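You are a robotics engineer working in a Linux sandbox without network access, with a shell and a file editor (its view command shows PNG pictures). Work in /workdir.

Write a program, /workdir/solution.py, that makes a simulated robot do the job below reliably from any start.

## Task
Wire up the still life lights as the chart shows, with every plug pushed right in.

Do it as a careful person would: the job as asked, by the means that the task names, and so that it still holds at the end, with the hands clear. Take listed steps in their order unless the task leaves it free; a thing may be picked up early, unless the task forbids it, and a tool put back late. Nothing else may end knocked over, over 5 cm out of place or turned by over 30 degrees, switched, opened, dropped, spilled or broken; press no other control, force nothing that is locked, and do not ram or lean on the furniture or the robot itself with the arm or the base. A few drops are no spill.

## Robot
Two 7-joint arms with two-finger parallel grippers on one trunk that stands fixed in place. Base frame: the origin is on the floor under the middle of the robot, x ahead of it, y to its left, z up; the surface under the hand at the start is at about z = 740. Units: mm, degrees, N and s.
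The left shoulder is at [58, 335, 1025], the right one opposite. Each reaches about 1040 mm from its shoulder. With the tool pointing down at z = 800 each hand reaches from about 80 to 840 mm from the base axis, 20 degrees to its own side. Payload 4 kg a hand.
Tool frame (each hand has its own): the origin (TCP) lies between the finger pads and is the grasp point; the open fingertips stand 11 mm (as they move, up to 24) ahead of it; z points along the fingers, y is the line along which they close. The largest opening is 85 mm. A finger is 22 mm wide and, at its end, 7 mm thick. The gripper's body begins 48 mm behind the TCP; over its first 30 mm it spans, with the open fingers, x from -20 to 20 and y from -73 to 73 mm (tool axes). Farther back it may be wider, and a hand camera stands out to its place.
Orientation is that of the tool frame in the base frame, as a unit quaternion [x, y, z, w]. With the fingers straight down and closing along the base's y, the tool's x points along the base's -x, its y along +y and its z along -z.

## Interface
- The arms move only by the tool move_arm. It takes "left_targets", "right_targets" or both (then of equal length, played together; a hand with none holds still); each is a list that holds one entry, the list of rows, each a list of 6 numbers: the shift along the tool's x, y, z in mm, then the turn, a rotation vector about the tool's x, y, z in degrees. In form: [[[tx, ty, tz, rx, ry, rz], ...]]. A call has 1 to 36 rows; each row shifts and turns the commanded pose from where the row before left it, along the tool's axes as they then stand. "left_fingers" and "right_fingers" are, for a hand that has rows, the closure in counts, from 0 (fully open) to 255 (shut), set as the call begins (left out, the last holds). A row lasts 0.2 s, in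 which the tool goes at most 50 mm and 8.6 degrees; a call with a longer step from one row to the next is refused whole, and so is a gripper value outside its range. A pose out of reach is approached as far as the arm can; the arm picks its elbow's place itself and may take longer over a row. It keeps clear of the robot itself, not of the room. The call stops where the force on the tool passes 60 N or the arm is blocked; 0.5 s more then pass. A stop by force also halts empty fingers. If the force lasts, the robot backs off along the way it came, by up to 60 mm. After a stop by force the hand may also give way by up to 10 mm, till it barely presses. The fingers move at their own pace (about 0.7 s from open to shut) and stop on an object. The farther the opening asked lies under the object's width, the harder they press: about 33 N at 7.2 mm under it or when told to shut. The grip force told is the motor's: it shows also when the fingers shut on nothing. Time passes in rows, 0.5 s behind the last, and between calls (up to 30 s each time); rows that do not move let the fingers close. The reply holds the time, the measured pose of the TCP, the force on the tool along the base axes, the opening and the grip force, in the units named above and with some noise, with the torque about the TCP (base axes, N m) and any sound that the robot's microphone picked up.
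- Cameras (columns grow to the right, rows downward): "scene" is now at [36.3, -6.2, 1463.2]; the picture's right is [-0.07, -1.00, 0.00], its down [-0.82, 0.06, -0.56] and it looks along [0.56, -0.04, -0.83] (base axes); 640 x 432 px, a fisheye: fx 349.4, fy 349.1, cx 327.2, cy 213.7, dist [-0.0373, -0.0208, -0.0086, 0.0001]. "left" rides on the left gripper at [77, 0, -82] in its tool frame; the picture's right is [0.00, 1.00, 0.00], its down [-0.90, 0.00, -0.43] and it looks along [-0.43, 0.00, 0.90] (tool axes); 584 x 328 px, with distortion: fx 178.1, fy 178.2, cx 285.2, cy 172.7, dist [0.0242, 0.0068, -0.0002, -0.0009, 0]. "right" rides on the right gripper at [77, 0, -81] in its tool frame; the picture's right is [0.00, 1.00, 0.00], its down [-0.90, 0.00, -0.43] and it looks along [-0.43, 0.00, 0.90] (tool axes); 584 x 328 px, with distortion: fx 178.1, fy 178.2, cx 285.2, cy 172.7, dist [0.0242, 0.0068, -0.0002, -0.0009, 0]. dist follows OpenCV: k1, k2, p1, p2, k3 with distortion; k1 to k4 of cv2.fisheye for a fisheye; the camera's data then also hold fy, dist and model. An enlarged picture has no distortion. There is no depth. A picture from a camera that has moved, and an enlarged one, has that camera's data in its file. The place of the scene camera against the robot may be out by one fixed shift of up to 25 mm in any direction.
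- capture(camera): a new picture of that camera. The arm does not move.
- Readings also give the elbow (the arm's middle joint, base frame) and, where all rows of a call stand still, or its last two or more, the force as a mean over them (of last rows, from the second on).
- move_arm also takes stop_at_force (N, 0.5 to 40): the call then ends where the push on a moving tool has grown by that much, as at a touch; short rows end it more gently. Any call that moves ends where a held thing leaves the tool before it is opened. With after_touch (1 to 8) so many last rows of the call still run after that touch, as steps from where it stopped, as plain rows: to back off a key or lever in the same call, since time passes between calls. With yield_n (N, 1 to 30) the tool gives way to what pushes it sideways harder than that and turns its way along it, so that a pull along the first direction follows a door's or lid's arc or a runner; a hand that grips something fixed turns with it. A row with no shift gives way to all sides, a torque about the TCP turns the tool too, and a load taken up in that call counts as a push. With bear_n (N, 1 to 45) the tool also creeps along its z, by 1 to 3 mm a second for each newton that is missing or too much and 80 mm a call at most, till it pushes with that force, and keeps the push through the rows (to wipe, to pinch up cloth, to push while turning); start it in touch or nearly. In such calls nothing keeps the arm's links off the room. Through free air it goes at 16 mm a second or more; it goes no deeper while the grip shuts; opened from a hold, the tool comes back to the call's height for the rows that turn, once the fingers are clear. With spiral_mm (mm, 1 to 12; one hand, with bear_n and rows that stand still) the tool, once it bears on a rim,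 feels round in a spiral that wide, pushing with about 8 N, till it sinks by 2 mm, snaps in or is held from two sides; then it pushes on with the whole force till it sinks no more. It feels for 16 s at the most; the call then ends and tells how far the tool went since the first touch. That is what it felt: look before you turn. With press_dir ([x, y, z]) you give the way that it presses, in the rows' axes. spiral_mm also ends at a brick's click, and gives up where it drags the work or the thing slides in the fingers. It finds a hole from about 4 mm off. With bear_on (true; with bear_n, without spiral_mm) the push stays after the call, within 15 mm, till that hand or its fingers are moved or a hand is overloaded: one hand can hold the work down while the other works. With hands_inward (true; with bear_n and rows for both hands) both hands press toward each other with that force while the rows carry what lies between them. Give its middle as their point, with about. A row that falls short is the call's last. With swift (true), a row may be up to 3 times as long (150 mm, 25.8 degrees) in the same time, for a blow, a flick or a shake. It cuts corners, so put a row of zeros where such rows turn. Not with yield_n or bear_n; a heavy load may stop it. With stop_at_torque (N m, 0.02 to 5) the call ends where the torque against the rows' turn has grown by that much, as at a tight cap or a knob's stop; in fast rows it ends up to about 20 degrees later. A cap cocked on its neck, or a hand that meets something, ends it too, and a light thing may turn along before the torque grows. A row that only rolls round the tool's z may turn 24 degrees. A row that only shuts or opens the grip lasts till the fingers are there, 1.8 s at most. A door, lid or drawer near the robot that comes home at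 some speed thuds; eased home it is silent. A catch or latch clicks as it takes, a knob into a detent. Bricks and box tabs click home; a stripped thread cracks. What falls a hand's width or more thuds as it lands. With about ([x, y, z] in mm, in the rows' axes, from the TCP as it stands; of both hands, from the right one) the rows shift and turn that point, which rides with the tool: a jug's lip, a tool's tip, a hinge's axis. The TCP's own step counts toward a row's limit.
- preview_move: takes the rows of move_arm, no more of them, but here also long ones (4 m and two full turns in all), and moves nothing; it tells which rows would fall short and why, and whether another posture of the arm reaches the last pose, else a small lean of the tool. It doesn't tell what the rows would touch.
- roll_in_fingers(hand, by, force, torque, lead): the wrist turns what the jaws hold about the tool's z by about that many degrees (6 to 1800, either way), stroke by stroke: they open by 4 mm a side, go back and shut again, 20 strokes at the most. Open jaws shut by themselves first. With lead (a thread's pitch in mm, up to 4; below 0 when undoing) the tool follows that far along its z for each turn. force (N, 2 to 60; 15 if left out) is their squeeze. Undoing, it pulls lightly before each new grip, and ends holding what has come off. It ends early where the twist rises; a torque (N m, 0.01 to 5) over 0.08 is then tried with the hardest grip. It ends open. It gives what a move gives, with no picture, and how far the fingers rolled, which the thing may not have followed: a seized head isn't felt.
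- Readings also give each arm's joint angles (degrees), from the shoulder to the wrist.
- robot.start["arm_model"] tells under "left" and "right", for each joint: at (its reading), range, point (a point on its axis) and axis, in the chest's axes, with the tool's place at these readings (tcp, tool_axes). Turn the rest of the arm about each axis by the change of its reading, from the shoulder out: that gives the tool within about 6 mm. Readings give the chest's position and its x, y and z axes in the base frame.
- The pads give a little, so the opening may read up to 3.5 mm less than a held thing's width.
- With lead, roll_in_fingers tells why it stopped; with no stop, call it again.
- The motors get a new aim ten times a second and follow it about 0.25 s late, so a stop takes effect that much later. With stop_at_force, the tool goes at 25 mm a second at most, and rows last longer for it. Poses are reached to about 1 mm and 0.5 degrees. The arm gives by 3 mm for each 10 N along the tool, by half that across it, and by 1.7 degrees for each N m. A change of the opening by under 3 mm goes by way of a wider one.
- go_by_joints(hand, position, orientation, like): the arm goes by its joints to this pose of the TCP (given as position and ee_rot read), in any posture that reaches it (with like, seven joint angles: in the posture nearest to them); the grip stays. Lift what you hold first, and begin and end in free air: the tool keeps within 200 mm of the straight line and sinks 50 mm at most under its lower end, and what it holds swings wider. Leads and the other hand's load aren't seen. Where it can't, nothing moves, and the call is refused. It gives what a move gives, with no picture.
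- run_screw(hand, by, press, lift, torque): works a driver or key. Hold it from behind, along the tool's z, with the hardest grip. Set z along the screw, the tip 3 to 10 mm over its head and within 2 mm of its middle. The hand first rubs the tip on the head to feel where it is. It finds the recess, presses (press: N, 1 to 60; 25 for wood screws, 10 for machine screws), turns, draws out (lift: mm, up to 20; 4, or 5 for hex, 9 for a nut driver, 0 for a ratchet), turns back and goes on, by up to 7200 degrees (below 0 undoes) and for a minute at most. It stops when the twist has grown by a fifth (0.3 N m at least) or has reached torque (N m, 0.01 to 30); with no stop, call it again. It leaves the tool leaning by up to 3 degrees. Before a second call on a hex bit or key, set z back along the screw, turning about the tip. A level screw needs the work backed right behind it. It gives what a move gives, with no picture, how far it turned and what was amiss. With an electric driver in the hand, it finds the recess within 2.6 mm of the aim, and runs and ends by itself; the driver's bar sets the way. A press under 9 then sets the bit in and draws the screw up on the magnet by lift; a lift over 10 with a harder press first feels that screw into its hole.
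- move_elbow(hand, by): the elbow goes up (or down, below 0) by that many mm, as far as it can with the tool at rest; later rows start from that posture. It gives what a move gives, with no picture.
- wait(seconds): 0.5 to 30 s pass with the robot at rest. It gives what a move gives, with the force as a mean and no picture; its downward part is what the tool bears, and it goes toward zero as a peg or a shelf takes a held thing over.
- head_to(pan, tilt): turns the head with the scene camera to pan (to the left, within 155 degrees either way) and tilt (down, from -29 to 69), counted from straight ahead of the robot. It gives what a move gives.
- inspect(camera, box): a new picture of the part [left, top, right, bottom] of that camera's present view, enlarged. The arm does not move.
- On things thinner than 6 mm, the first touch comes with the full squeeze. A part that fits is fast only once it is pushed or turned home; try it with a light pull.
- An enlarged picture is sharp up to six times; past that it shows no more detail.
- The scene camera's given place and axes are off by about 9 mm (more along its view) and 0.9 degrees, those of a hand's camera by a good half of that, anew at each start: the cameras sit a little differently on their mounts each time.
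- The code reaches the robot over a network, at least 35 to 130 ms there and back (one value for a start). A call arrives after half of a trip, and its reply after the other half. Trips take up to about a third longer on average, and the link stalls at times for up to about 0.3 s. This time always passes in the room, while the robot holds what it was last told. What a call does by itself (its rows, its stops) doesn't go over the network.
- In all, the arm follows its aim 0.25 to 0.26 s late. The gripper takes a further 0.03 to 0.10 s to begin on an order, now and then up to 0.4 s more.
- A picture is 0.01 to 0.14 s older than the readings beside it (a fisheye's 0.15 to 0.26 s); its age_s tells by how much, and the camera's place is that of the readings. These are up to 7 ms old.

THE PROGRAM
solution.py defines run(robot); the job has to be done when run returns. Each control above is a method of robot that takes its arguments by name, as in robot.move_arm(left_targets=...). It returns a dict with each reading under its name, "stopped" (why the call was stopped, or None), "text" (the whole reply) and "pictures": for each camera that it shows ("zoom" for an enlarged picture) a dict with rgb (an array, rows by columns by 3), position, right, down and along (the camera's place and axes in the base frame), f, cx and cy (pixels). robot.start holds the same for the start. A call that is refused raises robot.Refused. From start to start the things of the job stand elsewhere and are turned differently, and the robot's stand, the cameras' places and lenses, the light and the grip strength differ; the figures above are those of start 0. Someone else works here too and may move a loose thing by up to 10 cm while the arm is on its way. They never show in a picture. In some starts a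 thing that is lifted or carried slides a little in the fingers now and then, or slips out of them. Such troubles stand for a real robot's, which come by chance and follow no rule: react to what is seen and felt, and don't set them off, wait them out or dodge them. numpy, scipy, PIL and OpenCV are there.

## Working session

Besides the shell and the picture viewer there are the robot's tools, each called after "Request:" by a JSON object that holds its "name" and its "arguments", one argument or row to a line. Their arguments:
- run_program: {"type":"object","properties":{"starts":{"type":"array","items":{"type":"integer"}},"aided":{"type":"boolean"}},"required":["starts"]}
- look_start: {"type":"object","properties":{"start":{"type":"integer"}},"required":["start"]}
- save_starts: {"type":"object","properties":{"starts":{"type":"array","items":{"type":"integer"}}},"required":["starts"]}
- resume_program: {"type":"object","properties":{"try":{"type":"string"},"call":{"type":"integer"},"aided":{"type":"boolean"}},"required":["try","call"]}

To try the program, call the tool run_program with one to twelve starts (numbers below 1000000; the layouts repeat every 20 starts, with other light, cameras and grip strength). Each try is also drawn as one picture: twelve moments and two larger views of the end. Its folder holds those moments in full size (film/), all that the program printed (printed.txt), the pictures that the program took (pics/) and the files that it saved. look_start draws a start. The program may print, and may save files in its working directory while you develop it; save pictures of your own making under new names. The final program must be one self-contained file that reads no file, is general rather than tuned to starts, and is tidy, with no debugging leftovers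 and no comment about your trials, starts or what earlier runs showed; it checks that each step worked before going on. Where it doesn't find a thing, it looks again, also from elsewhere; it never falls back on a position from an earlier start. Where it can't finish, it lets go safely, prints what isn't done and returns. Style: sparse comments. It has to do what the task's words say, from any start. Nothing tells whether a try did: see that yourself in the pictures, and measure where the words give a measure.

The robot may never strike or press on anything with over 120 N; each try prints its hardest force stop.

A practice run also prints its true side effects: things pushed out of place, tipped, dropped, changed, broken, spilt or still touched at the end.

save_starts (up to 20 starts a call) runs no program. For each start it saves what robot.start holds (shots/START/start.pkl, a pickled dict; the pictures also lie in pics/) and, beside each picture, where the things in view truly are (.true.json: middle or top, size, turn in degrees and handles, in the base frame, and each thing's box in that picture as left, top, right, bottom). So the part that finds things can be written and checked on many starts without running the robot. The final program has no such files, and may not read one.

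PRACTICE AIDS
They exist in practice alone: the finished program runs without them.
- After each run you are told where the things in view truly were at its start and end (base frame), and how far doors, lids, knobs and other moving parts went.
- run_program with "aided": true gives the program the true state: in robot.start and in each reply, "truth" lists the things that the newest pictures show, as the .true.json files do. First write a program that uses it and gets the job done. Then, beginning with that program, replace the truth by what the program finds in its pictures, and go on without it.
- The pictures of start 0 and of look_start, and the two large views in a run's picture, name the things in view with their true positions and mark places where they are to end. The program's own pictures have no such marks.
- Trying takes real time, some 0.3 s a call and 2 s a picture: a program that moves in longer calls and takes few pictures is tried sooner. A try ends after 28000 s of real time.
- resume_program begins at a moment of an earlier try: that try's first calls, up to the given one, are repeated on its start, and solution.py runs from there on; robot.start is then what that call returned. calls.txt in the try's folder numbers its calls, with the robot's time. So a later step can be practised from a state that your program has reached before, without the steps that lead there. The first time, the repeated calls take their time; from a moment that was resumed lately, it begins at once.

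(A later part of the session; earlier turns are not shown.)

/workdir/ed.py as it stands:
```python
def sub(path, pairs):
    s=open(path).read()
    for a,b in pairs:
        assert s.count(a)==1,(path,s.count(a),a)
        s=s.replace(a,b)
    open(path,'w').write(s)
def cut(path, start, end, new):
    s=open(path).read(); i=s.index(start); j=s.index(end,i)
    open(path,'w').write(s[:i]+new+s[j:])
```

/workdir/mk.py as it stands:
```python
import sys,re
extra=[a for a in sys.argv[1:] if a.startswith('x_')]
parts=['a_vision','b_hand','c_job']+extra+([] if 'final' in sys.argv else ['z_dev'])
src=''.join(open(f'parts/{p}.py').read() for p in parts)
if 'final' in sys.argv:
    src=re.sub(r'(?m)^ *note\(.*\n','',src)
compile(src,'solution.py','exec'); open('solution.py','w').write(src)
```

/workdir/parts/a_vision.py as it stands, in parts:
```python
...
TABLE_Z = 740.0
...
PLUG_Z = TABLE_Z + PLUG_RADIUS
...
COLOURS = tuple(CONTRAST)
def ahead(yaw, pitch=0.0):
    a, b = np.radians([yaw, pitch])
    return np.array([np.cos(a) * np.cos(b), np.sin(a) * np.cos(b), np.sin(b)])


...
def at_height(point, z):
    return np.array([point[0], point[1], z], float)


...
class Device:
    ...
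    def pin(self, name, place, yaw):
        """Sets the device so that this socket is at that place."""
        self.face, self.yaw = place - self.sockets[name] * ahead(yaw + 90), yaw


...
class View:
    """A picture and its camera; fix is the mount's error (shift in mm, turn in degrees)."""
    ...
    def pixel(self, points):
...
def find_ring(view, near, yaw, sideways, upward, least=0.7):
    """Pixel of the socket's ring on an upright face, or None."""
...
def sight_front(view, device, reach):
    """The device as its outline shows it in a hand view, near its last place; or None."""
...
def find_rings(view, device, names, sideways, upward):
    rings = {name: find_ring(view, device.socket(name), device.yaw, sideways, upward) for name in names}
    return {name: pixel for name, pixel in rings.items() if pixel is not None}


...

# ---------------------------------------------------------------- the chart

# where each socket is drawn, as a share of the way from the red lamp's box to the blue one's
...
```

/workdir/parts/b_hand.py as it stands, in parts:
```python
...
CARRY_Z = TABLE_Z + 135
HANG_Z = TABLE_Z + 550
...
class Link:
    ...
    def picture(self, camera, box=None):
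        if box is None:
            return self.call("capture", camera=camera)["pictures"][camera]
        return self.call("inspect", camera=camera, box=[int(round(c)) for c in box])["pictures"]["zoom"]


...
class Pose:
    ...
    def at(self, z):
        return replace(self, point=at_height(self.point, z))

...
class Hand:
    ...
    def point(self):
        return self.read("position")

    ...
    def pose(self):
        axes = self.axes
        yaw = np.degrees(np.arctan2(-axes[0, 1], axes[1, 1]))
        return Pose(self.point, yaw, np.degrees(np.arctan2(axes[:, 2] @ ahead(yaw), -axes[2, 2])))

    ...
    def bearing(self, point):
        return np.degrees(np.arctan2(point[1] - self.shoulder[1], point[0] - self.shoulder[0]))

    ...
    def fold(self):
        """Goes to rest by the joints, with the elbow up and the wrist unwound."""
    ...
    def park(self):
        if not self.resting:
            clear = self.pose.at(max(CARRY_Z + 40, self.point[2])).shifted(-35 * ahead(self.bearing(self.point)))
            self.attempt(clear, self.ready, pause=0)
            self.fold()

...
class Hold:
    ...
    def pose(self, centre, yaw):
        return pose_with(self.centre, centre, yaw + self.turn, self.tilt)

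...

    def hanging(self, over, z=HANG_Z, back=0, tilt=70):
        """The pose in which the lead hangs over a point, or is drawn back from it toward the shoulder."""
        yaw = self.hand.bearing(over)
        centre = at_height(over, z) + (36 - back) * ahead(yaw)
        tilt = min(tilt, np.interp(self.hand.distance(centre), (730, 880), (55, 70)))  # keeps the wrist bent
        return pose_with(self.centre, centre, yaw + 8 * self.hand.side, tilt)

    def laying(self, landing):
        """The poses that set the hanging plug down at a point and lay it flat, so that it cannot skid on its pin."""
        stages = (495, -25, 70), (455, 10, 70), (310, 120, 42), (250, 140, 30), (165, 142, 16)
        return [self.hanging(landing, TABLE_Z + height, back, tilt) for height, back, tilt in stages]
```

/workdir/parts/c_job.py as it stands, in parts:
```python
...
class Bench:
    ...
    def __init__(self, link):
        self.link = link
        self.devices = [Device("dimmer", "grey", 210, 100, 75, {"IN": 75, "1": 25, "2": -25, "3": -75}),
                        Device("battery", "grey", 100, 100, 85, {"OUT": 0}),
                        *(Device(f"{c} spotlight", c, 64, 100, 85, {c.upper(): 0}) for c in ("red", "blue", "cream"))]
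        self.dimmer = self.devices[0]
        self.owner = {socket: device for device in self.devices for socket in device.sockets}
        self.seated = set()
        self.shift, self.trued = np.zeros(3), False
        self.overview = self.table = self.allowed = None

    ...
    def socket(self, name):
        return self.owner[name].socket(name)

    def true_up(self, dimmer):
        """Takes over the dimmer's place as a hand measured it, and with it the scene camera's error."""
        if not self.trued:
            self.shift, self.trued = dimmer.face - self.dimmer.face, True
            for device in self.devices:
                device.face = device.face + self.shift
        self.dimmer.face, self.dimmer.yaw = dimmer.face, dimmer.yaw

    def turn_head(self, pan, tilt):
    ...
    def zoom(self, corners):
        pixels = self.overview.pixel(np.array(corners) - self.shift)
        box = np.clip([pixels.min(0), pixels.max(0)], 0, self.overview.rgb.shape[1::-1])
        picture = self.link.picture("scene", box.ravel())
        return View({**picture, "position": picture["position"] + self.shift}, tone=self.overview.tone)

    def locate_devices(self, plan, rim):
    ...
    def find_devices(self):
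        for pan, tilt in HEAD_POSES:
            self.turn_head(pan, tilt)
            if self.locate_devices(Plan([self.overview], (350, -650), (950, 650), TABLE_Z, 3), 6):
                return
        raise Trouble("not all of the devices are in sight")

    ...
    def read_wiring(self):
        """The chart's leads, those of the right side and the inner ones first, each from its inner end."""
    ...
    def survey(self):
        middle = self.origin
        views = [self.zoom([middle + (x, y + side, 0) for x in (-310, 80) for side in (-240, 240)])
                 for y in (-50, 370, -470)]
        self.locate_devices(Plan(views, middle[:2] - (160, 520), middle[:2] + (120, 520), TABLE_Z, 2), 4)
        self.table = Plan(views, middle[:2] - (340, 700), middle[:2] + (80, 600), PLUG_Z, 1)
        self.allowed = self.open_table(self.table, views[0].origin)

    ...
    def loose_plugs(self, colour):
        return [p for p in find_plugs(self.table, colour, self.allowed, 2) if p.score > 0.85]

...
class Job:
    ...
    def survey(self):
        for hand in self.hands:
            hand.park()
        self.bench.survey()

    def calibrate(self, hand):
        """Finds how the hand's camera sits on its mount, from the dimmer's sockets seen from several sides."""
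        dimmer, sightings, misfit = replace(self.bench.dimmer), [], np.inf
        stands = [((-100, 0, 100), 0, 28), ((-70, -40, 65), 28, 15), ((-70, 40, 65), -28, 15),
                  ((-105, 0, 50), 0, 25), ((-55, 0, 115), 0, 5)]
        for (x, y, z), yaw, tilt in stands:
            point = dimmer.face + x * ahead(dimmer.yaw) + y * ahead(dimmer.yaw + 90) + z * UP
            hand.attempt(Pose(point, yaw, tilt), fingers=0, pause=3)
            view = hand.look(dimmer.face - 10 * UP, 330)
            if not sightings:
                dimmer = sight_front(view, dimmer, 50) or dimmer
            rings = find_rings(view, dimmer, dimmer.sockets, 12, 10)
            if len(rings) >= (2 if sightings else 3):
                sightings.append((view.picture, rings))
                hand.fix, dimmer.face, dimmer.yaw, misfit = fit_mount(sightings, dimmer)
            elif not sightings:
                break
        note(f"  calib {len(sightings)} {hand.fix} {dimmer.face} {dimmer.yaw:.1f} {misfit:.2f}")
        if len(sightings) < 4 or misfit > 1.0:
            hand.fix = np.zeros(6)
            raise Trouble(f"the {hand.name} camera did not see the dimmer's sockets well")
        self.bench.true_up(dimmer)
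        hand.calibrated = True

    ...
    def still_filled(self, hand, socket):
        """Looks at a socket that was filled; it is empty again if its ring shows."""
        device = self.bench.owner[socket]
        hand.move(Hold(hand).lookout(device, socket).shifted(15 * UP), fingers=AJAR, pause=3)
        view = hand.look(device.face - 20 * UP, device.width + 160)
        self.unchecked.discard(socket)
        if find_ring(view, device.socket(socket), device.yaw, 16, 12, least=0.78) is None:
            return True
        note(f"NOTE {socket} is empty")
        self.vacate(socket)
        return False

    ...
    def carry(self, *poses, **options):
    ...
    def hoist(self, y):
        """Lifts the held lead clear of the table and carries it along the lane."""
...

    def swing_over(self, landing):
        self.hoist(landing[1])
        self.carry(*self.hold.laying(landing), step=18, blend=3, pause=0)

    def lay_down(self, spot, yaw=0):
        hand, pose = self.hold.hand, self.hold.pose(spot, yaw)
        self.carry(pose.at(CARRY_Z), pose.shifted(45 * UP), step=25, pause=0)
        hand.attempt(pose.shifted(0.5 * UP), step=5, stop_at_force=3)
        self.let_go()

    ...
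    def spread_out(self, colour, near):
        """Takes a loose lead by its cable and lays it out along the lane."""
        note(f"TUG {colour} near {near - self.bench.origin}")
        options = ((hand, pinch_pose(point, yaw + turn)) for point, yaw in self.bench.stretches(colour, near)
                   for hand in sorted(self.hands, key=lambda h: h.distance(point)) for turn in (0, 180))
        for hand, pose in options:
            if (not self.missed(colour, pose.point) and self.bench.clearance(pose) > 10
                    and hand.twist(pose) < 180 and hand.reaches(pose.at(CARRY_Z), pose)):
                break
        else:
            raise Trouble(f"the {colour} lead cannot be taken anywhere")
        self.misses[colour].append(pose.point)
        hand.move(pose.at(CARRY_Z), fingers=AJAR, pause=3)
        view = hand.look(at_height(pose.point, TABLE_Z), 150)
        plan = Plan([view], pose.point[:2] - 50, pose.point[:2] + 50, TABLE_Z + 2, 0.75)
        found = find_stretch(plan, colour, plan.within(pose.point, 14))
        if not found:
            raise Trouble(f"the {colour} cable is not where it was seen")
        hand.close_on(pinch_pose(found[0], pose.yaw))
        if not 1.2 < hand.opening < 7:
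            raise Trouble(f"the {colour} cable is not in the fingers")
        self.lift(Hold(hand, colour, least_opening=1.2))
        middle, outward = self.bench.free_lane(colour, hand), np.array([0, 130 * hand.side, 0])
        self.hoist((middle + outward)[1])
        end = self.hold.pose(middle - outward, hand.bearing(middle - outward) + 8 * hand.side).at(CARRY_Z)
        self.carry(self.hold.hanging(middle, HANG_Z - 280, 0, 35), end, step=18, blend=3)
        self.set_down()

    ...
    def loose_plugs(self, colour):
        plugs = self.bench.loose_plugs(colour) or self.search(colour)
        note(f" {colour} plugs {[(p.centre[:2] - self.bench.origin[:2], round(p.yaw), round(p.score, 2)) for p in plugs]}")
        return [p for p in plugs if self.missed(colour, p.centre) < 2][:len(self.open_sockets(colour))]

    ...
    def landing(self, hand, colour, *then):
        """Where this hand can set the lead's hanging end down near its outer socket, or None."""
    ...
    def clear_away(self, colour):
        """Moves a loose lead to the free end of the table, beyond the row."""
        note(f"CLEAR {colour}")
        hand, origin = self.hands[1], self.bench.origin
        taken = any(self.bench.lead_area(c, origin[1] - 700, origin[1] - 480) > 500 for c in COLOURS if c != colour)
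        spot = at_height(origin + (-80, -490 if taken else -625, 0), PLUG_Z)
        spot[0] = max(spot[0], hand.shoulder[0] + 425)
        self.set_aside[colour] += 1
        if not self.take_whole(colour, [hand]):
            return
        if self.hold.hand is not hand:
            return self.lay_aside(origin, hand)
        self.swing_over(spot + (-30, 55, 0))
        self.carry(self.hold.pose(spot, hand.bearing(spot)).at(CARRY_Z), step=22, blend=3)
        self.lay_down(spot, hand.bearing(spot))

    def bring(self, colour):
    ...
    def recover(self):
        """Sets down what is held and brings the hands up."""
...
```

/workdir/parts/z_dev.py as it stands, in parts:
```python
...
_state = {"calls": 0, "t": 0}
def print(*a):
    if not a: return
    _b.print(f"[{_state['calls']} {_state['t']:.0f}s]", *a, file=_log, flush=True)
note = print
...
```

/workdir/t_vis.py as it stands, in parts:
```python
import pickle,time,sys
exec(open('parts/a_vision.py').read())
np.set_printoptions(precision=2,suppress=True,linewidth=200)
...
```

```bash
cd /workdir && python - <<'E'
from ed import *
sub('parts/b_hand.py',[
('''    def hanging(self, over, z=HANG_Z, back=0, tilt=70):
        """The pose in which the lead hangs over a point, or is drawn back from it toward the shoulder."""
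        yaw = self.hand.bearing(over)
        centre = at_height(over, z) + (36 - back) * ahead(yaw)
''','''    def hanging(self, over, z=HANG_Z, tilt=70):
        """The pose in which the lead hangs over a point."""
        yaw = self.hand.bearing(over)
        centre = at_height(over, z) + 36 * ahead(yaw)
'''),
('''    def laying(self, landing):
        """The poses that set the hanging plug down at a point and lay it flat, so that it cannot skid on its pin."""
''','''    def laying(self, landing, heading=None):
        """The poses that set the hanging plug down at a point and draw back from it, so that it tips over."""
        forward = ahead(self.hand.bearing(landing) if heading is None else heading)
'''),
('''        return [self.hanging(landing, TABLE_Z + height, back, tilt) for height, back, tilt in stages]''',
'''        return [self.hanging(landing - back * forward, TABLE_Z + height, tilt) for height, back, tilt in stages]'''),
])
sub('parts/a_vision.py',[
('''# ---------------------------------------------------------------- the chart
''','''def fit_eye(picture, marks):
    """The scene camera's likeliest error that brings known points to their pixels."""
    def misfit(fix):
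        view = View(picture, fix)
        return np.concatenate([fix / [40, 40, 40, 2, 2, 2], *(view.pixel(point) - pixel for point, pixel in marks)])

    return least_squares(misfit, np.zeros(6), loss="soft_l1").x


# ---------------------------------------------------------------- the chart
'''),
])
sub('parts/c_job.py',[
('''        self.shift, self.trued = np.zeros(3), False
''','''        self.fix, self.trued = np.zeros(6), False
'''),
('''        """Takes over the dimmer's place as a hand measured it, and with it the scene camera's error."""
        if not self.trued:
            self.shift, self.trued = dimmer.face - self.dimmer.face, True
            for device in self.devices:
                device.face = device.face + self.shift
        self.dimmer.face, self.dimmer.yaw = dimmer.face, dimmer.yaw
''','''        """Takes over the dimmer's place as a hand measured it, and finds the scene camera's error from it."""
        if not self.trued:
            seen = self.dimmer
            view = self.zoom([seen.face + (0, y, z) for y in (-130, 130) for z in (-50, 50)])
            marks = [(dimmer.socket(s), pixel) for s, pixel in find_rings(view, seen, seen.sockets, 12, 12).items()]
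            self.fix = fit_eye(view.picture, marks if len(marks) > 2 else [(dimmer.face, view.pixel(seen.face))])
            note(f"  eye {len(marks)} {self.fix} {[View(view.picture, self.fix).pixel(p) - q for p, q in marks]}")
            self.overview = View(self.overview.picture, self.fix, self.overview.tone)
            seen.face = dimmer.face
            self.survey()
            self.trued = True
        self.dimmer.face, self.dimmer.yaw = dimmer.face, dimmer.yaw
'''),
('''        pixels = self.overview.pixel(np.array(corners) - self.shift)
''','''        pixels = self.overview.pixel(np.array(corners))
'''),
('''        picture = self.link.picture("scene", box.ravel())
        return View({**picture, "position": picture["position"] + self.shift}, tone=self.overview.tone)
''','''        return View(self.link.picture("scene", box.ravel()), self.fix, self.overview.tone)
'''),
('''        self.bench.true_up(dimmer)
''','''        hand.park()
        self.bench.true_up(dimmer)
'''),
('''        self.unchecked.discard(socket)
        if find_ring(view, device.socket(socket), device.yaw, 16, 12, least=0.78) is None:
''','''        self.unchecked.discard(socket)
        if front := sight_front(view, device, 20):
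            note(f"  {socket} front off {front.socket(socket) - device.socket(socket)} yaw {front.yaw - device.yaw:.1f}")
            device.face, device.yaw = front.face, front.yaw
        if find_ring(view, device.socket(socket), device.yaw, 16, 12, least=0.78) is None:
'''),
('''    def swing_over(self, landing):
        self.hoist(landing[1])
        self.carry(*self.hold.laying(landing), step=18, blend=3, pause=0)
''','''    def swing_over(self, landing, heading=None):
        self.hoist(landing[1])
        self.carry(*self.hold.laying(landing, heading), step=18, blend=3, pause=0)
'''),
('''self.hold.hanging(middle, HANG_Z - 280, 0, 35)''','''self.hold.hanging(middle, HANG_Z - 280, 35)'''),
('''        spot = at_height(origin + (-80, -490 if taken else -625, 0), PLUG_Z)
        spot[0] = max(spot[0], hand.shoulder[0] + 425)
''','''        spot = at_height(origin + (-80, -470 if taken else -560, 0), PLUG_Z)
'''),
('''        self.swing_over(spot + (-30, 55, 0))
        self.carry(self.hold.pose(spot, hand.bearing(spot)).at(CARRY_Z), step=22, blend=3)
        self.lay_down(spot, hand.bearing(spot))
''','''        self.swing_over(spot + (110, 18, 0), heading=0)
        self.lay_down(spot, hand.bearing(spot) + 15)
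'''),
])
E
cat parts/x_land.py; cat parts/x_mid.py; grep -n "hanging(" parts/*.py
```

```text
def run(robot):
    link = Link(robot)
    name = "right"
    hand = Hand(link, name)
    hold = Hold(hand)
    centre = hand.pose.place(hold.centre)
    landing = at_height(centre + 108 * ahead(hand.bearing(centre)), PLUG_Z)
    spot = landing + (30, -55, 0)
    def show(tag):
        T = [t for t in _state.get("truth", []) if t["name"].endswith("plug") and gap(t["centre"], landing) < 260 and not t["name"].startswith(("green", "white"))]
        _b.print(tag, [(t["name"][:3], (np.array(t["centre"]) - at_height(landing, 740)).astype(int).tolist(), int(wrap(t["yaw"] + 90)), t["tilt"]) for t in T])
    show("laid")
    hand.move(hold.hanging(landing, TABLE_Z + 200, 145, 22), step=18, blend=3, pause=0); show("200")
    hand.move(hold.hanging(landing, TABLE_Z + 160, 140, 15), step=18, blend=3, pause=0); show("160")
    hand.move(hold.pose(spot, hand.bearing(spot)).at(CARRY_Z), step=22, blend=3); show("over")
    hand.move(hold.pose(spot, hand.bearing(spot)).shifted(2 * UP), step=12); show("down")
    hand.release(); show("free")


_init = Job.__init__
def _preset(self, robot):
    _init(self, robot)
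    self.bench.seated |= {"3", "BLUE"}
Job.__init__ = _preset
_steps = Job.open_steps
Job.open_steps = lambda self: [s for s in _steps(self) if s[1] not in ("black", "yellow")]
parts/b_hand.py:273:    def hanging(self, over, z=HANG_Z, tilt=70):
parts/b_hand.py:284:        return [self.hanging(landing - back * forward, TABLE_Z + height, tilt) for height, back, tilt in stages]
parts/c_job.py:369:        self.carry(hold.hanging(start, TABLE_Z + 250, tilt=25), hold.hanging(start, HANG_Z - 90),
parts/c_job.py:371:        tops = [hold.hanging(start, HANG_Z + extra) for extra in (130, 70, 0)]  # high, so a hooked lead slides off
parts/c_job.py:373:        self.carry(hold.hanging(self.bench.lane(y)), step=40, blend=SWING_ROWS)
parts/c_job.py:514:        self.carry(self.hold.hanging(middle, HANG_Z - 280, 35), end, step=18, blend=3)
parts/c_job.py:586:            if hand.reaches(hold.hanging(point), *hold.laying(point), *then):
parts/x_high.py:12:    hand.move(hold.hanging(start, TABLE_Z + 250, tilt=25), hold.hanging(start, HANG_Z - 90), step=24, blend=3, pause=3); show("1200")
parts/x_high.py:14:        hand.move(hold.hanging(start, z), step=20, pause=3); show(z)
parts/x_high.py:15:    hand.move(hold.hanging(start - (0, 300, 0), 1520), step=40, blend=SWING_ROWS); show("over")
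parts/x_land.py:15:    hand.move(hold.hanging(landing, TABLE_Z + 200, 145, 22), step=18, blend=3, pause=0); show("200")
parts/x_land.py:16:    hand.move(hold.hanging(landing, TABLE_Z + 160, 140, 15), step=18, blend=3, pause=0); show("160")
```

```bash
cd /workdir && cat > parts/x_park.py <<'E'


def _work(self):
    for hand in self.hands:
        hand.fold()
    self.bench.find_devices()
    self.wiring = self.bench.read_wiring()
    self.survey(); self.calibrate(self.hands[1])
    for c in ("yellow", "black"):
        for _ in range(3):
            try:
                self.survey(); self.clear_away(c); break
            except Trouble as t:
                print("Looking again", t); self.recover()
    self.survey()
    for c in COLOURS:
        P = self.bench.loose_plugs(c)
        T = [t for t in _state.get("truth", []) if t["name"] == c + " plug"]
        note("ERR", c, [min((np.array(t["centre"][:2]) - p.centre[:2] for t in T), key=np.linalg.norm) for p in P if T])
Job.work = _work
Job.report = lambda self: None
E
python mk.py x_park
```

```text
(no output)
```

Request:
{"name": "run_program", "arguments": {
  "starts": [118,115,111,119,110,88,35,78,112,157,113,114],
  "aided": true
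}}

```text
start 118: the program ran to its end; ended at 164 s after 81 calls; force stops 0; side effects: none; picture: runs/029_start118/film.png
truly, at the start (base frame, mm): green lead middle [423.0, 219.0, 742.0]; green plug middle [525.0, 177.0, 746.0], turned -126.0 degrees; green plug middle [496.0, 136.0, 746.0], turned -126.0 degrees; white lead middle [423.0, -59.0, 744.0]; white plug middle [528.0, -23.0, 746.0], turned -82.0 degrees; white plug middle [534.0, -74.0, 747.0], turned -87.0 degrees; black lead middle [440.0, -152.0, 744.0]; black plug middle [549.0, -109.0, 746.0], turned -83.0 degrees; black plug middle [543.0, -166.0, 746.0], turned -81.0 degrees; yellow lead middle [448.0, -293.0, 743.0]; yellow plug middle [539.0, -251.0, 746.0], turned -79.0 degrees; yellow plug middle [565.0, -291.0, 746.0], turned -78.0 degrees; cream spotlight middle [699.0, -390.0, 807.0], turned -90.0 degrees; blue spotlight middle [696.0, -266.0, 807.0], turned -88.0 degrees; battery pack middle [663.0, 84.0, 782.0], turned -93.0 degrees; red spotlight middle [682.0, 201.0, 807.0], turned -91.0 degrees
truly, at the end (base frame, mm): green lead middle [423.0, 219.0, 742.0]; green plug middle [525.0, 177.0, 746.0], turned -126.0 degrees; green plug middle [496.0, 136.0, 746.0], turned -126.0 degrees; white lead middle [424.0, -60.0, 742.0]; white plug middle [528.0, -23.0, 747.0], turned -82.0 degrees; white plug middle [534.0, -76.0, 747.0], turned -87.0 degrees; black lead middle [501.0, -538.0, 742.0]; black plug middle [657.0, -571.0, 747.0], turned -97.0 degrees; black plug middle [543.0, -572.0, 746.0], turned -99.0 degrees; yellow lead middle [471.0, -649.0, 744.0]; yellow plug middle [545.0, -660.0, 746.0], turned 101.0 degrees; yellow plug middle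 [605.0, -630.0, 747.0], turned 95.0 degrees

start 115: the program ran to its end; ended at 153 s after 81 calls; force stops 0; side effects: none; picture: runs/029_start115/film.png
truly, at the start (base frame, mm): green lead middle [308.0, 279.0, 742.0]; green plug middle [407.0, 328.0, 746.0], turned -77.0 degrees; green plug middle [418.0, 279.0, 746.0], turned -77.0 degrees; white lead middle [315.0, 27.0, 742.0]; white plug middle [422.0, 52.0, 746.0], turned -91.0 degrees; white plug middle [423.0, 2.0, 746.0], turned -90.0 degrees; black lead middle [310.0, -48.0, 744.0]; black plug middle [414.0, -103.0, 746.0], turned -131.0 degrees; black plug middle [370.0, -129.0, 746.0], turned -123.0 degrees; yellow lead middle [315.0, -300.0, 742.0]; yellow plug middle [392.0, -221.0, 746.0], turned -58.0 degrees; yellow plug middle [418.0, -263.0, 746.0], turned -58.0 degrees; cream spotlight middle [549.0, -290.0, 807.0], turned -90.0 degrees; blue spotlight middle [550.0, -184.0, 807.0], turned -90.0 degrees; battery pack middle [516.0, 188.0, 782.0], turned -90.0 degrees; red spotlight middle [546.0, 303.0, 807.0], turned -90.0 degrees
truly, at the end (base frame, mm): green lead middle [308.0, 279.0, 742.0]; green plug middle [407.0, 328.0, 746.0], turned -77.0 degrees; green plug middle [418.0, 279.0, 746.0], turned -77.0 degrees; white lead middle [315.0, 27.0, 742.0]; white plug middle [422.0, 52.0, 746.0], turned -91.0 degrees; white plug middle [423.0, 2.0, 747.0], turned -90.0 degrees; black lead middle [327.0, -458.0, 744.0]; black plug middle [458.0, -470.0, 747.0], turned -94.0 degrees; black plug middle [402.0, -473.0, 747.0], turned -93.0 degrees; yellow lead middle [334.0, -542.0, 744.0]; yellow plug middle [412.0, -564.0, 747.0], turned 94.0 degrees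; yellow plug middle [468.0, -532.0, 747.0], turned 93.0 degrees

start 111: the program ran to its end; ended at 147 s after 79 calls; force stops 0; side effects: none; picture: runs/029_start111/film.png
truly, at the start (base frame, mm): green lead middle [314.0, 202.0, 739.0]; green plug middle [420.0, 175.0, 746.0], turned -117.0 degrees; green plug middle [398.0, 132.0, 746.0], turned -117.0 degrees; white lead middle [371.0, -115.0, 744.0]; white plug middle [443.0, -36.0, 746.0], turned -57.0 degrees; white plug middle [482.0, -80.0, 746.0], turned -61.0 degrees; black lead middle [400.0, -216.0, 742.0]; black plug middle [510.0, -216.0, 746.0], turned -103.0 degrees; black plug middle [498.0, -265.0, 746.0], turned -103.0 degrees; yellow lead middle [315.0, -319.0, 737.0]; yellow plug middle [424.0, -309.0, 746.0], turned -94.0 degrees; yellow plug middle [420.0, -353.0, 746.0], turned -99.0 degrees; battery pack middle [626.0, 88.0, 782.0], turned -85.0 degrees; blue spotlight middle [650.0, -284.0, 807.0], turned -90.0 degrees; red spotlight middle [637.0, 215.0, 807.0], turned -86.0 degrees; cream spotlight middle [649.0, -390.0, 807.0], turned -90.0 degrees
truly, at the end (base frame, mm): green lead middle [314.0, 202.0, 739.0]; green plug middle [420.0, 175.0, 746.0], turned -117.0 degrees; green plug middle [398.0, 132.0, 746.0], turned -117.0 degrees; white lead middle [373.0, -118.0, 742.0]; white plug middle [443.0, -36.0, 746.0], turned -57.0 degrees; white plug middle [482.0, -81.0, 747.0], turned -60.0 degrees; black lead middle [464.0, -527.0, 742.0]; black plug middle [625.0, -549.0, 747.0], turned -91.0 degrees; black plug middle [505.0, -568.0, 747.0], turned -102.0 degrees; yellow lead middle [470.0, -618.0, 742.0]; yellow plug middle [622.0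, -670.0, 747.0], turned -103.0 degrees; yellow plug middle [504.0, -660.0, 747.0], turned -110.0 degrees

start 119: the program ran to its end; ended at 162 s after 83 calls; force stops 0; side effects: none; picture: runs/029_start119/film.png
truly, at the start (base frame, mm): green lead middle [373.0, 122.0, 742.0]; green plug middle [482.0, 103.0, 746.0], turned -113.0 degrees; green plug middle [462.0, 57.0, 746.0], turned -113.0 degrees; white lead middle [364.0, -113.0, 743.0]; white plug middle [458.0, -55.0, 746.0], turned -72.0 degrees; white plug middle [473.0, -103.0, 746.0], turned -72.0 degrees; black lead middle [346.0, -204.0, 743.0]; black plug middle [457.0, -196.0, 747.0], turned -96.0 degrees; black plug middle [447.0, -243.0, 746.0], turned -98.0 degrees; yellow lead middle [281.0, -379.0, 741.0]; yellow plug middle [375.0, -321.0, 746.0], turned -71.0 degrees; yellow plug middle [391.0, -368.0, 746.0], turned -71.0 degrees; battery pack middle [585.0, 90.0, 782.0], turned -90.0 degrees; blue spotlight middle [597.0, -271.0, 807.0], turned -94.0 degrees; cream spotlight middle [598.0, -380.0, 807.0], turned -87.0 degrees; red spotlight middle [596.0, 203.0, 807.0], turned -90.0 degrees
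truly, at the end (base frame, mm): green lead middle [373.0, 122.0, 742.0]; green plug middle [482.0, 103.0, 746.0], turned -113.0 degrees; green plug middle [462.0, 57.0, 746.0], turned -113.0 degrees; white lead middle [326.0, -181.0, 742.0]; white plug middle [460.0, -76.0, 747.0], turned -49.0 degrees; white plug middle [389.0, -323.0, 747.0], turned -147.0 degrees; black lead middle [383.0, -537.0, 743.0]; black plug middle [515.0, -564.0, 747.0], turned -100.0 degrees; black plug middle [454.0, -563.0, 747.0], turned -99.0 degrees; yellow lead middle [400.0, -646.0, 742.0]; yellow plug middle [453.0, -655.0, 747.0], turned -116.0 degrees; yellow plug middle [546.0, -663.0, 747.0], turned -98.0 degrees

start 110: the program ran to its end; ended at 154 s after 84 calls; force stops 0; side effects: none; picture: runs/029_start110/film.png
truly, at the start (base frame, mm): green lead middle [341.0, 118.0, 742.0]; green plug middle [425.0, 185.0, 746.0], turned -64.0 degrees; green plug middle [448.0, 141.0, 746.0], turned -65.0 degrees; white lead middle [355.0, -29.0, 743.0]; white plug middle [462.0, -6.0, 746.0], turned -90.0 degrees; white plug middle [463.0, -57.0, 746.0], turned -90.0 degrees; black lead middle [366.0, -236.0, 743.0]; black plug middle [454.0, -170.0, 746.0], turned -64.0 degrees; black plug middle [475.0, -214.0, 746.0], turned -63.0 degrees; yellow lead middle [327.0, -328.0, 742.0]; yellow plug middle [429.0, -291.0, 747.0], turned -86.0 degrees; yellow plug middle [437.0, -340.0, 746.0], turned -83.0 degrees; blue spotlight middle [600.0, -234.0, 807.0], turned -90.0 degrees; cream spotlight middle [599.0, -340.0, 807.0], turned -90.0 degrees; battery pack middle [560.0, 133.0, 782.0], turned -90.0 degrees; red spotlight middle [589.0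, 255.0, 807.0], turned -95.0 degrees
truly, at the end (base frame, mm): green lead middle [341.0, 118.0, 742.0]; green plug middle [425.0, 185.0, 746.0], turned -64.0 degrees; green plug middle [448.0, 141.0, 746.0], turned -65.0 degrees; white lead middle [355.0, -29.0, 743.0]; white plug middle [462.0, -6.0, 746.0], turned -90.0 degrees; white plug middle [463.0, -57.0, 746.0], turned -90.0 degrees; black lead middle [386.0, -494.0, 743.0]; black plug middle [524.0, -515.0, 747.0], turned -98.0 degrees; black plug middle [452.0, -520.0, 747.0], turned -97.0 degrees; yellow lead middle [417.0, -584.0, 742.0]; yellow plug middle [561.0, -655.0, 747.0], turned -109.0 degrees; yellow plug middle [451.0, -614.0, 747.0], turned -108.0 degrees

start 88: the program ran to its end; ended at 153 s after 84 calls; force stops 0; side effects: none; picture: runs/029_start88/film.png
truly, at the start (base frame, mm): green lead middle [247.0, 162.0, 732.0]; green plug middle [339.0, 211.0, 746.0], turned -69.0 degrees; green plug middle [365.0, 159.0, 746.0], turned -88.0 degrees; white lead middle [357.0, 123.0, 742.0]; white plug middle [468.0, 108.0, 746.0], turned -110.0 degrees; white plug middle [450.0, 62.0, 746.0], turned -115.0 degrees; black lead middle [308.0, -87.0, 742.0]; black plug middle [418.0, -91.0, 746.0], turned -105.0 degrees; black plug middle [405.0, -139.0, 746.0], turned -105.0 degrees; yellow lead middle [361.0, -251.0, 742.0]; yellow plug middle [468.0, -223.0, 746.0], turned -89.0 degrees; yellow plug middle [469.0, -273.0, 746.0], turned -89.0 degrees; battery pack middle [566.0, 135.0, 782.0], turned -87.0 degrees; red spotlight middle [596.0, 253.0, 807.0], turned -90.0 degrees; cream spotlight middle [599.0, -340.0, 807.0], turned -90.0 degrees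; blue spotlight middle [600.0, -234.0, 807.0], turned -90.0 degrees
truly, at the end (base frame, mm): green lead middle [247.0, 162.0, 732.0]; green plug middle [339.0, 211.0, 746.0], turned -69.0 degrees; green plug middle [365.0, 159.0, 746.0], turned -88.0 degrees; white lead middle [357.0, 123.0, 742.0]; white plug middle [468.0, 108.0, 746.0], turned -110.0 degrees; white plug middle [450.0, 62.0, 746.0], turned -115.0 degrees; black lead middle [386.0, -488.0, 744.0]; black plug middle [519.0, -517.0, 747.0], turned -103.0 degrees; black plug middle [452.0, -516.0, 747.0], turned -96.0 degrees; yellow lead middle [380.0, -563.0, 742.0]; yellow plug middle [501.0, -600.0, 747.0], turned -107.0 degrees; yellow plug middle [452.0, -606.0, 747.0], turned -106.0 degrees

start 35: the program ran to its end; ended at 161 s after 85 calls; force stops 0; side effects: none; picture: runs/029_start35/film.png
truly, at the start (base frame, mm): green lead middle [308.0, 279.0, 742.0]; green plug middle [407.0, 328.0, 746.0], turned -77.0 degrees; green plug middle [418.0, 279.0, 746.0], turned -77.0 degrees; white lead middle [315.0, 27.0, 742.0]; white plug middle [422.0, 52.0, 746.0], turned -91.0 degrees; white plug middle [423.0, 2.0, 746.0], turned -90.0 degrees; black lead middle [310.0, -48.0, 744.0]; black plug middle [414.0, -103.0, 746.0], turned -131.0 degrees; black plug middle [370.0, -129.0, 746.0], turned -123.0 degrees; yellow lead middle [315.0, -300.0, 742.0]; yellow plug middle [392.0, -221.0, 746.0], turned -58.0 degrees; yellow plug middle [418.0, -263.0, 746.0], turned -58.0 degrees; battery pack middle [516.0, 188.0, 782.0], turned -90.0 degrees; blue spotlight middle [550.0, -184.0, 807.0], turned -90.0 degrees; cream spotlight middle [549.0,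 -290.0, 807.0], turned -90.0 degrees; red spotlight middle [546.0, 303.0, 807.0], turned -90.0 degrees
truly, at the end (base frame, mm): green lead middle [308.0, 279.0, 742.0]; green plug middle [407.0, 328.0, 746.0], turned -77.0 degrees; green plug middle [418.0, 279.0, 746.0], turned -77.0 degrees; white lead middle [315.0, 27.0, 742.0]; white plug middle [422.0, 52.0, 746.0], turned -91.0 degrees; white plug middle [423.0, 2.0, 747.0], turned -90.0 degrees; black lead middle [339.0, -452.0, 744.0]; black plug middle [480.0, -465.0, 747.0], turned -91.0 degrees; black plug middle [406.0, -470.0, 747.0], turned -95.0 degrees; yellow lead middle [332.0, -542.0, 744.0]; yellow plug middle [410.0, -560.0, 747.0], turned 95.0 degrees; yellow plug middle [466.0, -532.0, 747.0], turned 94.0 degrees

start 78: the program ran to its end; ended at 146 s after 79 calls; force stops 0; side effects: none; picture: runs/029_start78/film.png
truly, at the start (base frame, mm): green lead middle [423.0, 219.0, 742.0]; green plug middle [525.0, 177.0, 746.0], turned -126.0 degrees; green plug middle [496.0, 137.0, 746.0], turned -126.0 degrees; white lead middle [423.0, -59.0, 744.0]; white plug middle [528.0, -22.0, 746.0], turned -82.0 degrees; white plug middle [534.0, -74.0, 747.0], turned -87.0 degrees; black lead middle [440.0, -152.0, 744.0]; black plug middle [549.0, -108.0, 746.0], turned -83.0 degrees; black plug middle [543.0, -166.0, 746.0], turned -81.0 degrees; yellow lead middle [448.0, -293.0, 743.0]; yellow plug middle [539.0, -251.0, 746.0], turned -79.0 degrees; yellow plug middle [565.0, -290.0, 746.0], turned -78.0 degrees; blue spotlight middle [696.0, -266.0, 807.0], turned -88.0 degrees; battery pack middle [663.0, 84.0, 782.0], turned -93.0 degrees; cream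 spotlight middle [699.0, -390.0, 807.0], turned -90.0 degrees; lamp dimmer middle [672.0, -99.0, 777.0], turned -88.0 degrees
truly, at the end (base frame, mm): green lead middle [423.0, 219.0, 742.0]; green plug middle [525.0, 177.0, 746.0], turned -126.0 degrees; green plug middle [496.0, 137.0, 746.0], turned -126.0 degrees; white lead middle [424.0, -60.0, 742.0]; white plug middle [528.0, -22.0, 747.0], turned -82.0 degrees; white plug middle [534.0, -75.0, 747.0], turned -87.0 degrees; black lead middle [475.0, -541.0, 743.0]; black plug middle [606.0, -572.0, 747.0], turned -104.0 degrees; black plug middle [543.0, -572.0, 747.0], turned -97.0 degrees; yellow lead middle [486.0, -647.0, 742.0]; yellow plug middle [541.0, -659.0, 747.0], turned -112.0 degrees; yellow plug middle [624.0, -637.0, 747.0], turned -84.0 degrees

start 112: the program ran to its end; ended at 148 s after 81 calls; force stops 0; side effects: none; picture: runs/029_start112/film.png
truly, at the start (base frame, mm): green lead middle [509.0, 416.0, 742.0]; green plug middle [608.0, 369.0, 746.0], turned -128.0 degrees; green plug middle [577.0, 330.0, 746.0], turned -128.0 degrees; white lead middle [521.0, 199.0, 742.0]; white plug middle [630.0, 185.0, 746.0], turned -110.0 degrees; white plug middle [612.0, 139.0, 746.0], turned -110.0 degrees; black lead middle [480.0, 24.0, 742.0]; black plug middle [584.0, 59.0, 746.0], turned -84.0 degrees; black plug middle [590.0, 10.0, 746.0], turned -84.0 degrees; yellow lead middle [531.0, -200.0, 742.0]; yellow plug middle [641.0, -201.0, 746.0], turned -104.0 degrees; yellow plug middle [629.0, -250.0, 746.0], turned -104.0 degrees; blue spotlight middle [750.0, -134.0, 807.0], turned -90.0 degrees; battery pack middle [722.0, 237.0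, 782.0], turned -87.0 degrees; red spotlight middle [743.0, 365.0, 807.0], turned -87.0 degrees; cream spotlight middle [748.0, -244.0, 807.0], turned -92.0 degrees
truly, at the end (base frame, mm): green lead middle [509.0, 416.0, 742.0]; green plug middle [608.0, 369.0, 746.0], turned -128.0 degrees; green plug middle [577.0, 330.0, 746.0], turned -128.0 degrees; white lead middle [521.0, 199.0, 742.0]; white plug middle [630.0, 185.0, 746.0], turned -110.0 degrees; white plug middle [612.0, 139.0, 746.0], turned -110.0 degrees; black lead middle [535.0, -426.0, 744.0]; black plug middle [668.0, -425.0, 747.0], turned -88.0 degrees; black plug middle [604.0, -421.0, 750.0], turned -74.0 degrees; yellow lead middle [533.0, -500.0, 742.0]; yellow plug middle [666.0, -510.0, 747.0], turned -94.0 degrees; yellow plug middle [605.0, -512.0, 747.0], turned -87.0 degrees

start 157: the program ran to its end; ended at 151 s after 80 calls; force stops 0; side effects: none; picture: runs/029_start157/film.png
truly, at the start (base frame, mm): green lead middle [511.0, 239.0, 744.0]; green plug middle [586.0, 317.0, 747.0], turned -59.0 degrees; green plug middle [616.0, 275.0, 746.0], turned -57.0 degrees; white lead middle [498.0, 240.0, 744.0]; white plug middle [601.0, 199.0, 747.0], turned -125.0 degrees; white plug middle [571.0, 156.0, 747.0], turned -128.0 degrees; black lead middle [474.0, 15.0, 742.0]; black plug middle [582.0, 34.0, 746.0], turned -93.0 degrees; black plug middle [580.0, -16.0, 746.0], turned -93.0 degrees; yellow lead middle [502.0, -273.0, 742.0]; yellow plug middle [596.0, -215.0, 746.0], turned -72.0 degrees; yellow plug middle [611.0, -263.0, 746.0], turned -72.0 degrees; blue spotlight middle [750.0, -134.0, 807.0], turned -90.0 degrees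; battery pack middle [732.0, 233.0, 782.0], turned -89.0 degrees; red spotlight middle [746.0, 353.0, 807.0], turned -90.0 degrees; lamp dimmer middle [725.0, 53.0, 777.0], turned -95.0 degrees
truly, at the end (base frame, mm): green lead middle [511.0, 239.0, 744.0]; green plug middle [586.0, 317.0, 747.0], turned -59.0 degrees; green plug middle [616.0, 275.0, 746.0], turned -57.0 degrees; white lead middle [498.0, 240.0, 744.0]; white plug middle [601.0, 199.0, 747.0], turned -125.0 degrees; white plug middle [571.0, 156.0, 747.0], turned -128.0 degrees; black lead middle [539.0, -412.0, 744.0]; black plug middle [676.0, -421.0, 747.0], turned -98.0 degrees; black plug middle [604.0, -413.0, 747.0], turned -81.0 degrees; yellow lead middle [530.0, -496.0, 744.0]; yellow plug middle [606.0, -507.0, 746.0], turned 100.0 degrees; yellow plug middle [665.0, -477.0, 747.0], turned 96.0 degrees

start 113: the program ran to its end; ended at 155 s after 82 calls; force stops 0; side effects: none; picture: runs/029_start113/film.png
truly, at the start (base frame, mm): green lead middle [341.0, 220.0, 742.0]; green plug middle [447.0, 253.0, 746.0], turned -86.0 degrees; green plug middle [450.0, 203.0, 746.0], turned -87.0 degrees; white lead middle [318.0, 162.0, 744.0]; white plug middle [427.0, 146.0, 747.0], turned -111.0 degrees; white plug middle [409.0, 99.0, 746.0], turned -109.0 degrees; black lead middle [348.0, 2.0, 742.0]; black plug middle [454.0, -28.0, 746.0], turned -119.0 degrees; black plug middle [430.0, -72.0, 746.0], turned -119.0 degrees; yellow lead middle [322.0, -178.0, 742.0]; yellow plug middle [432.0, -180.0, 746.0], turned -104.0 degrees; yellow plug middle [420.0, -228.0, 746.0], turned -104.0 degrees; blue spotlight middle [600.0, -135.0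, 807.0], turned -90.0 degrees; cream spotlight middle [599.0, -240.0, 807.0], turned -90.0 degrees; lamp dimmer middle [585.0, 50.0, 777.0], turned -90.0 degrees; battery pack middle [565.0, 222.0, 782.0], turned -89.0 degrees
truly, at the end (base frame, mm): green lead middle [341.0, 220.0, 742.0]; green plug middle [447.0, 253.0, 746.0], turned -86.0 degrees; green plug middle [450.0, 203.0, 746.0], turned -87.0 degrees; white lead middle [318.0, 162.0, 744.0]; white plug middle [427.0, 146.0, 747.0], turned -111.0 degrees; white plug middle [409.0, 99.0, 746.0], turned -109.0 degrees; black lead middle [382.0, -418.0, 744.0]; black plug middle [519.0, -418.0, 747.0], turned -87.0 degrees; black plug middle [450.0, -422.0, 747.0], turned -84.0 degrees; yellow lead middle [380.0, -492.0, 742.0]; yellow plug middle [514.0, -509.0, 747.0], turned -96.0 degrees; yellow plug middle [451.0, -512.0, 747.0], turned -92.0 degrees

start 114: the program ran to its end; ended at 154 s after 80 calls; force stops 0; side effects: none; picture: runs/029_start114/film.png
truly, at the start (base frame, mm): green lead middle [517.0, 116.0, 744.0]; green plug middle [624.0, 144.0, 746.0], turned -89.0 degrees; green plug middle [625.0, 94.0, 746.0], turned -89.0 degrees; white lead middle [461.0, -3.0, 743.0]; white plug middle [570.0, 8.0, 747.0], turned -99.0 degrees; white plug middle [564.0, -42.0, 746.0], turned -97.0 degrees; black lead middle [503.0, -95.0, 744.0]; black plug middle [623.0, -103.0, 746.0], turned -105.0 degrees; black plug middle [611.0, -151.0, 746.0], turned -105.0 degrees; yellow lead middle [404.0, -195.0, 735.0]; yellow plug middle [512.0, -184.0, 746.0], turned -98.0 degrees; yellow plug middle [506.0, -232.0, 746.0], turned -97.0 degrees; battery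 pack middle [719.0, 126.0, 782.0], turned -88.0 degrees; cream spotlight middle [749.0, -340.0, 807.0], turned -90.0 degrees; blue spotlight middle [750.0, -234.0, 807.0], turned -90.0 degrees; red spotlight middle [746.0, 253.0, 807.0], turned -90.0 degrees
truly, at the end (base frame, mm): green lead middle [517.0, 116.0, 743.0]; green plug middle [624.0, 144.0, 746.0], turned -89.0 degrees; green plug middle [625.0, 94.0, 746.0], turned -89.0 degrees; white lead middle [461.0, -3.0, 743.0]; white plug middle [570.0, 8.0, 747.0], turned -99.0 degrees; white plug middle [564.0, -42.0, 746.0], turned -97.0 degrees; black lead middle [535.0, -502.0, 744.0]; black plug middle [684.0, -531.0, 747.0], turned -100.0 degrees; black plug middle [606.0, -526.0, 747.0], turned -91.0 degrees; yellow lead middle [533.0, -594.0, 742.0]; yellow plug middle [667.0, -611.0, 747.0], turned -96.0 degrees; yellow plug middle [605.0, -620.0, 747.0], turned -95.0 degrees
```

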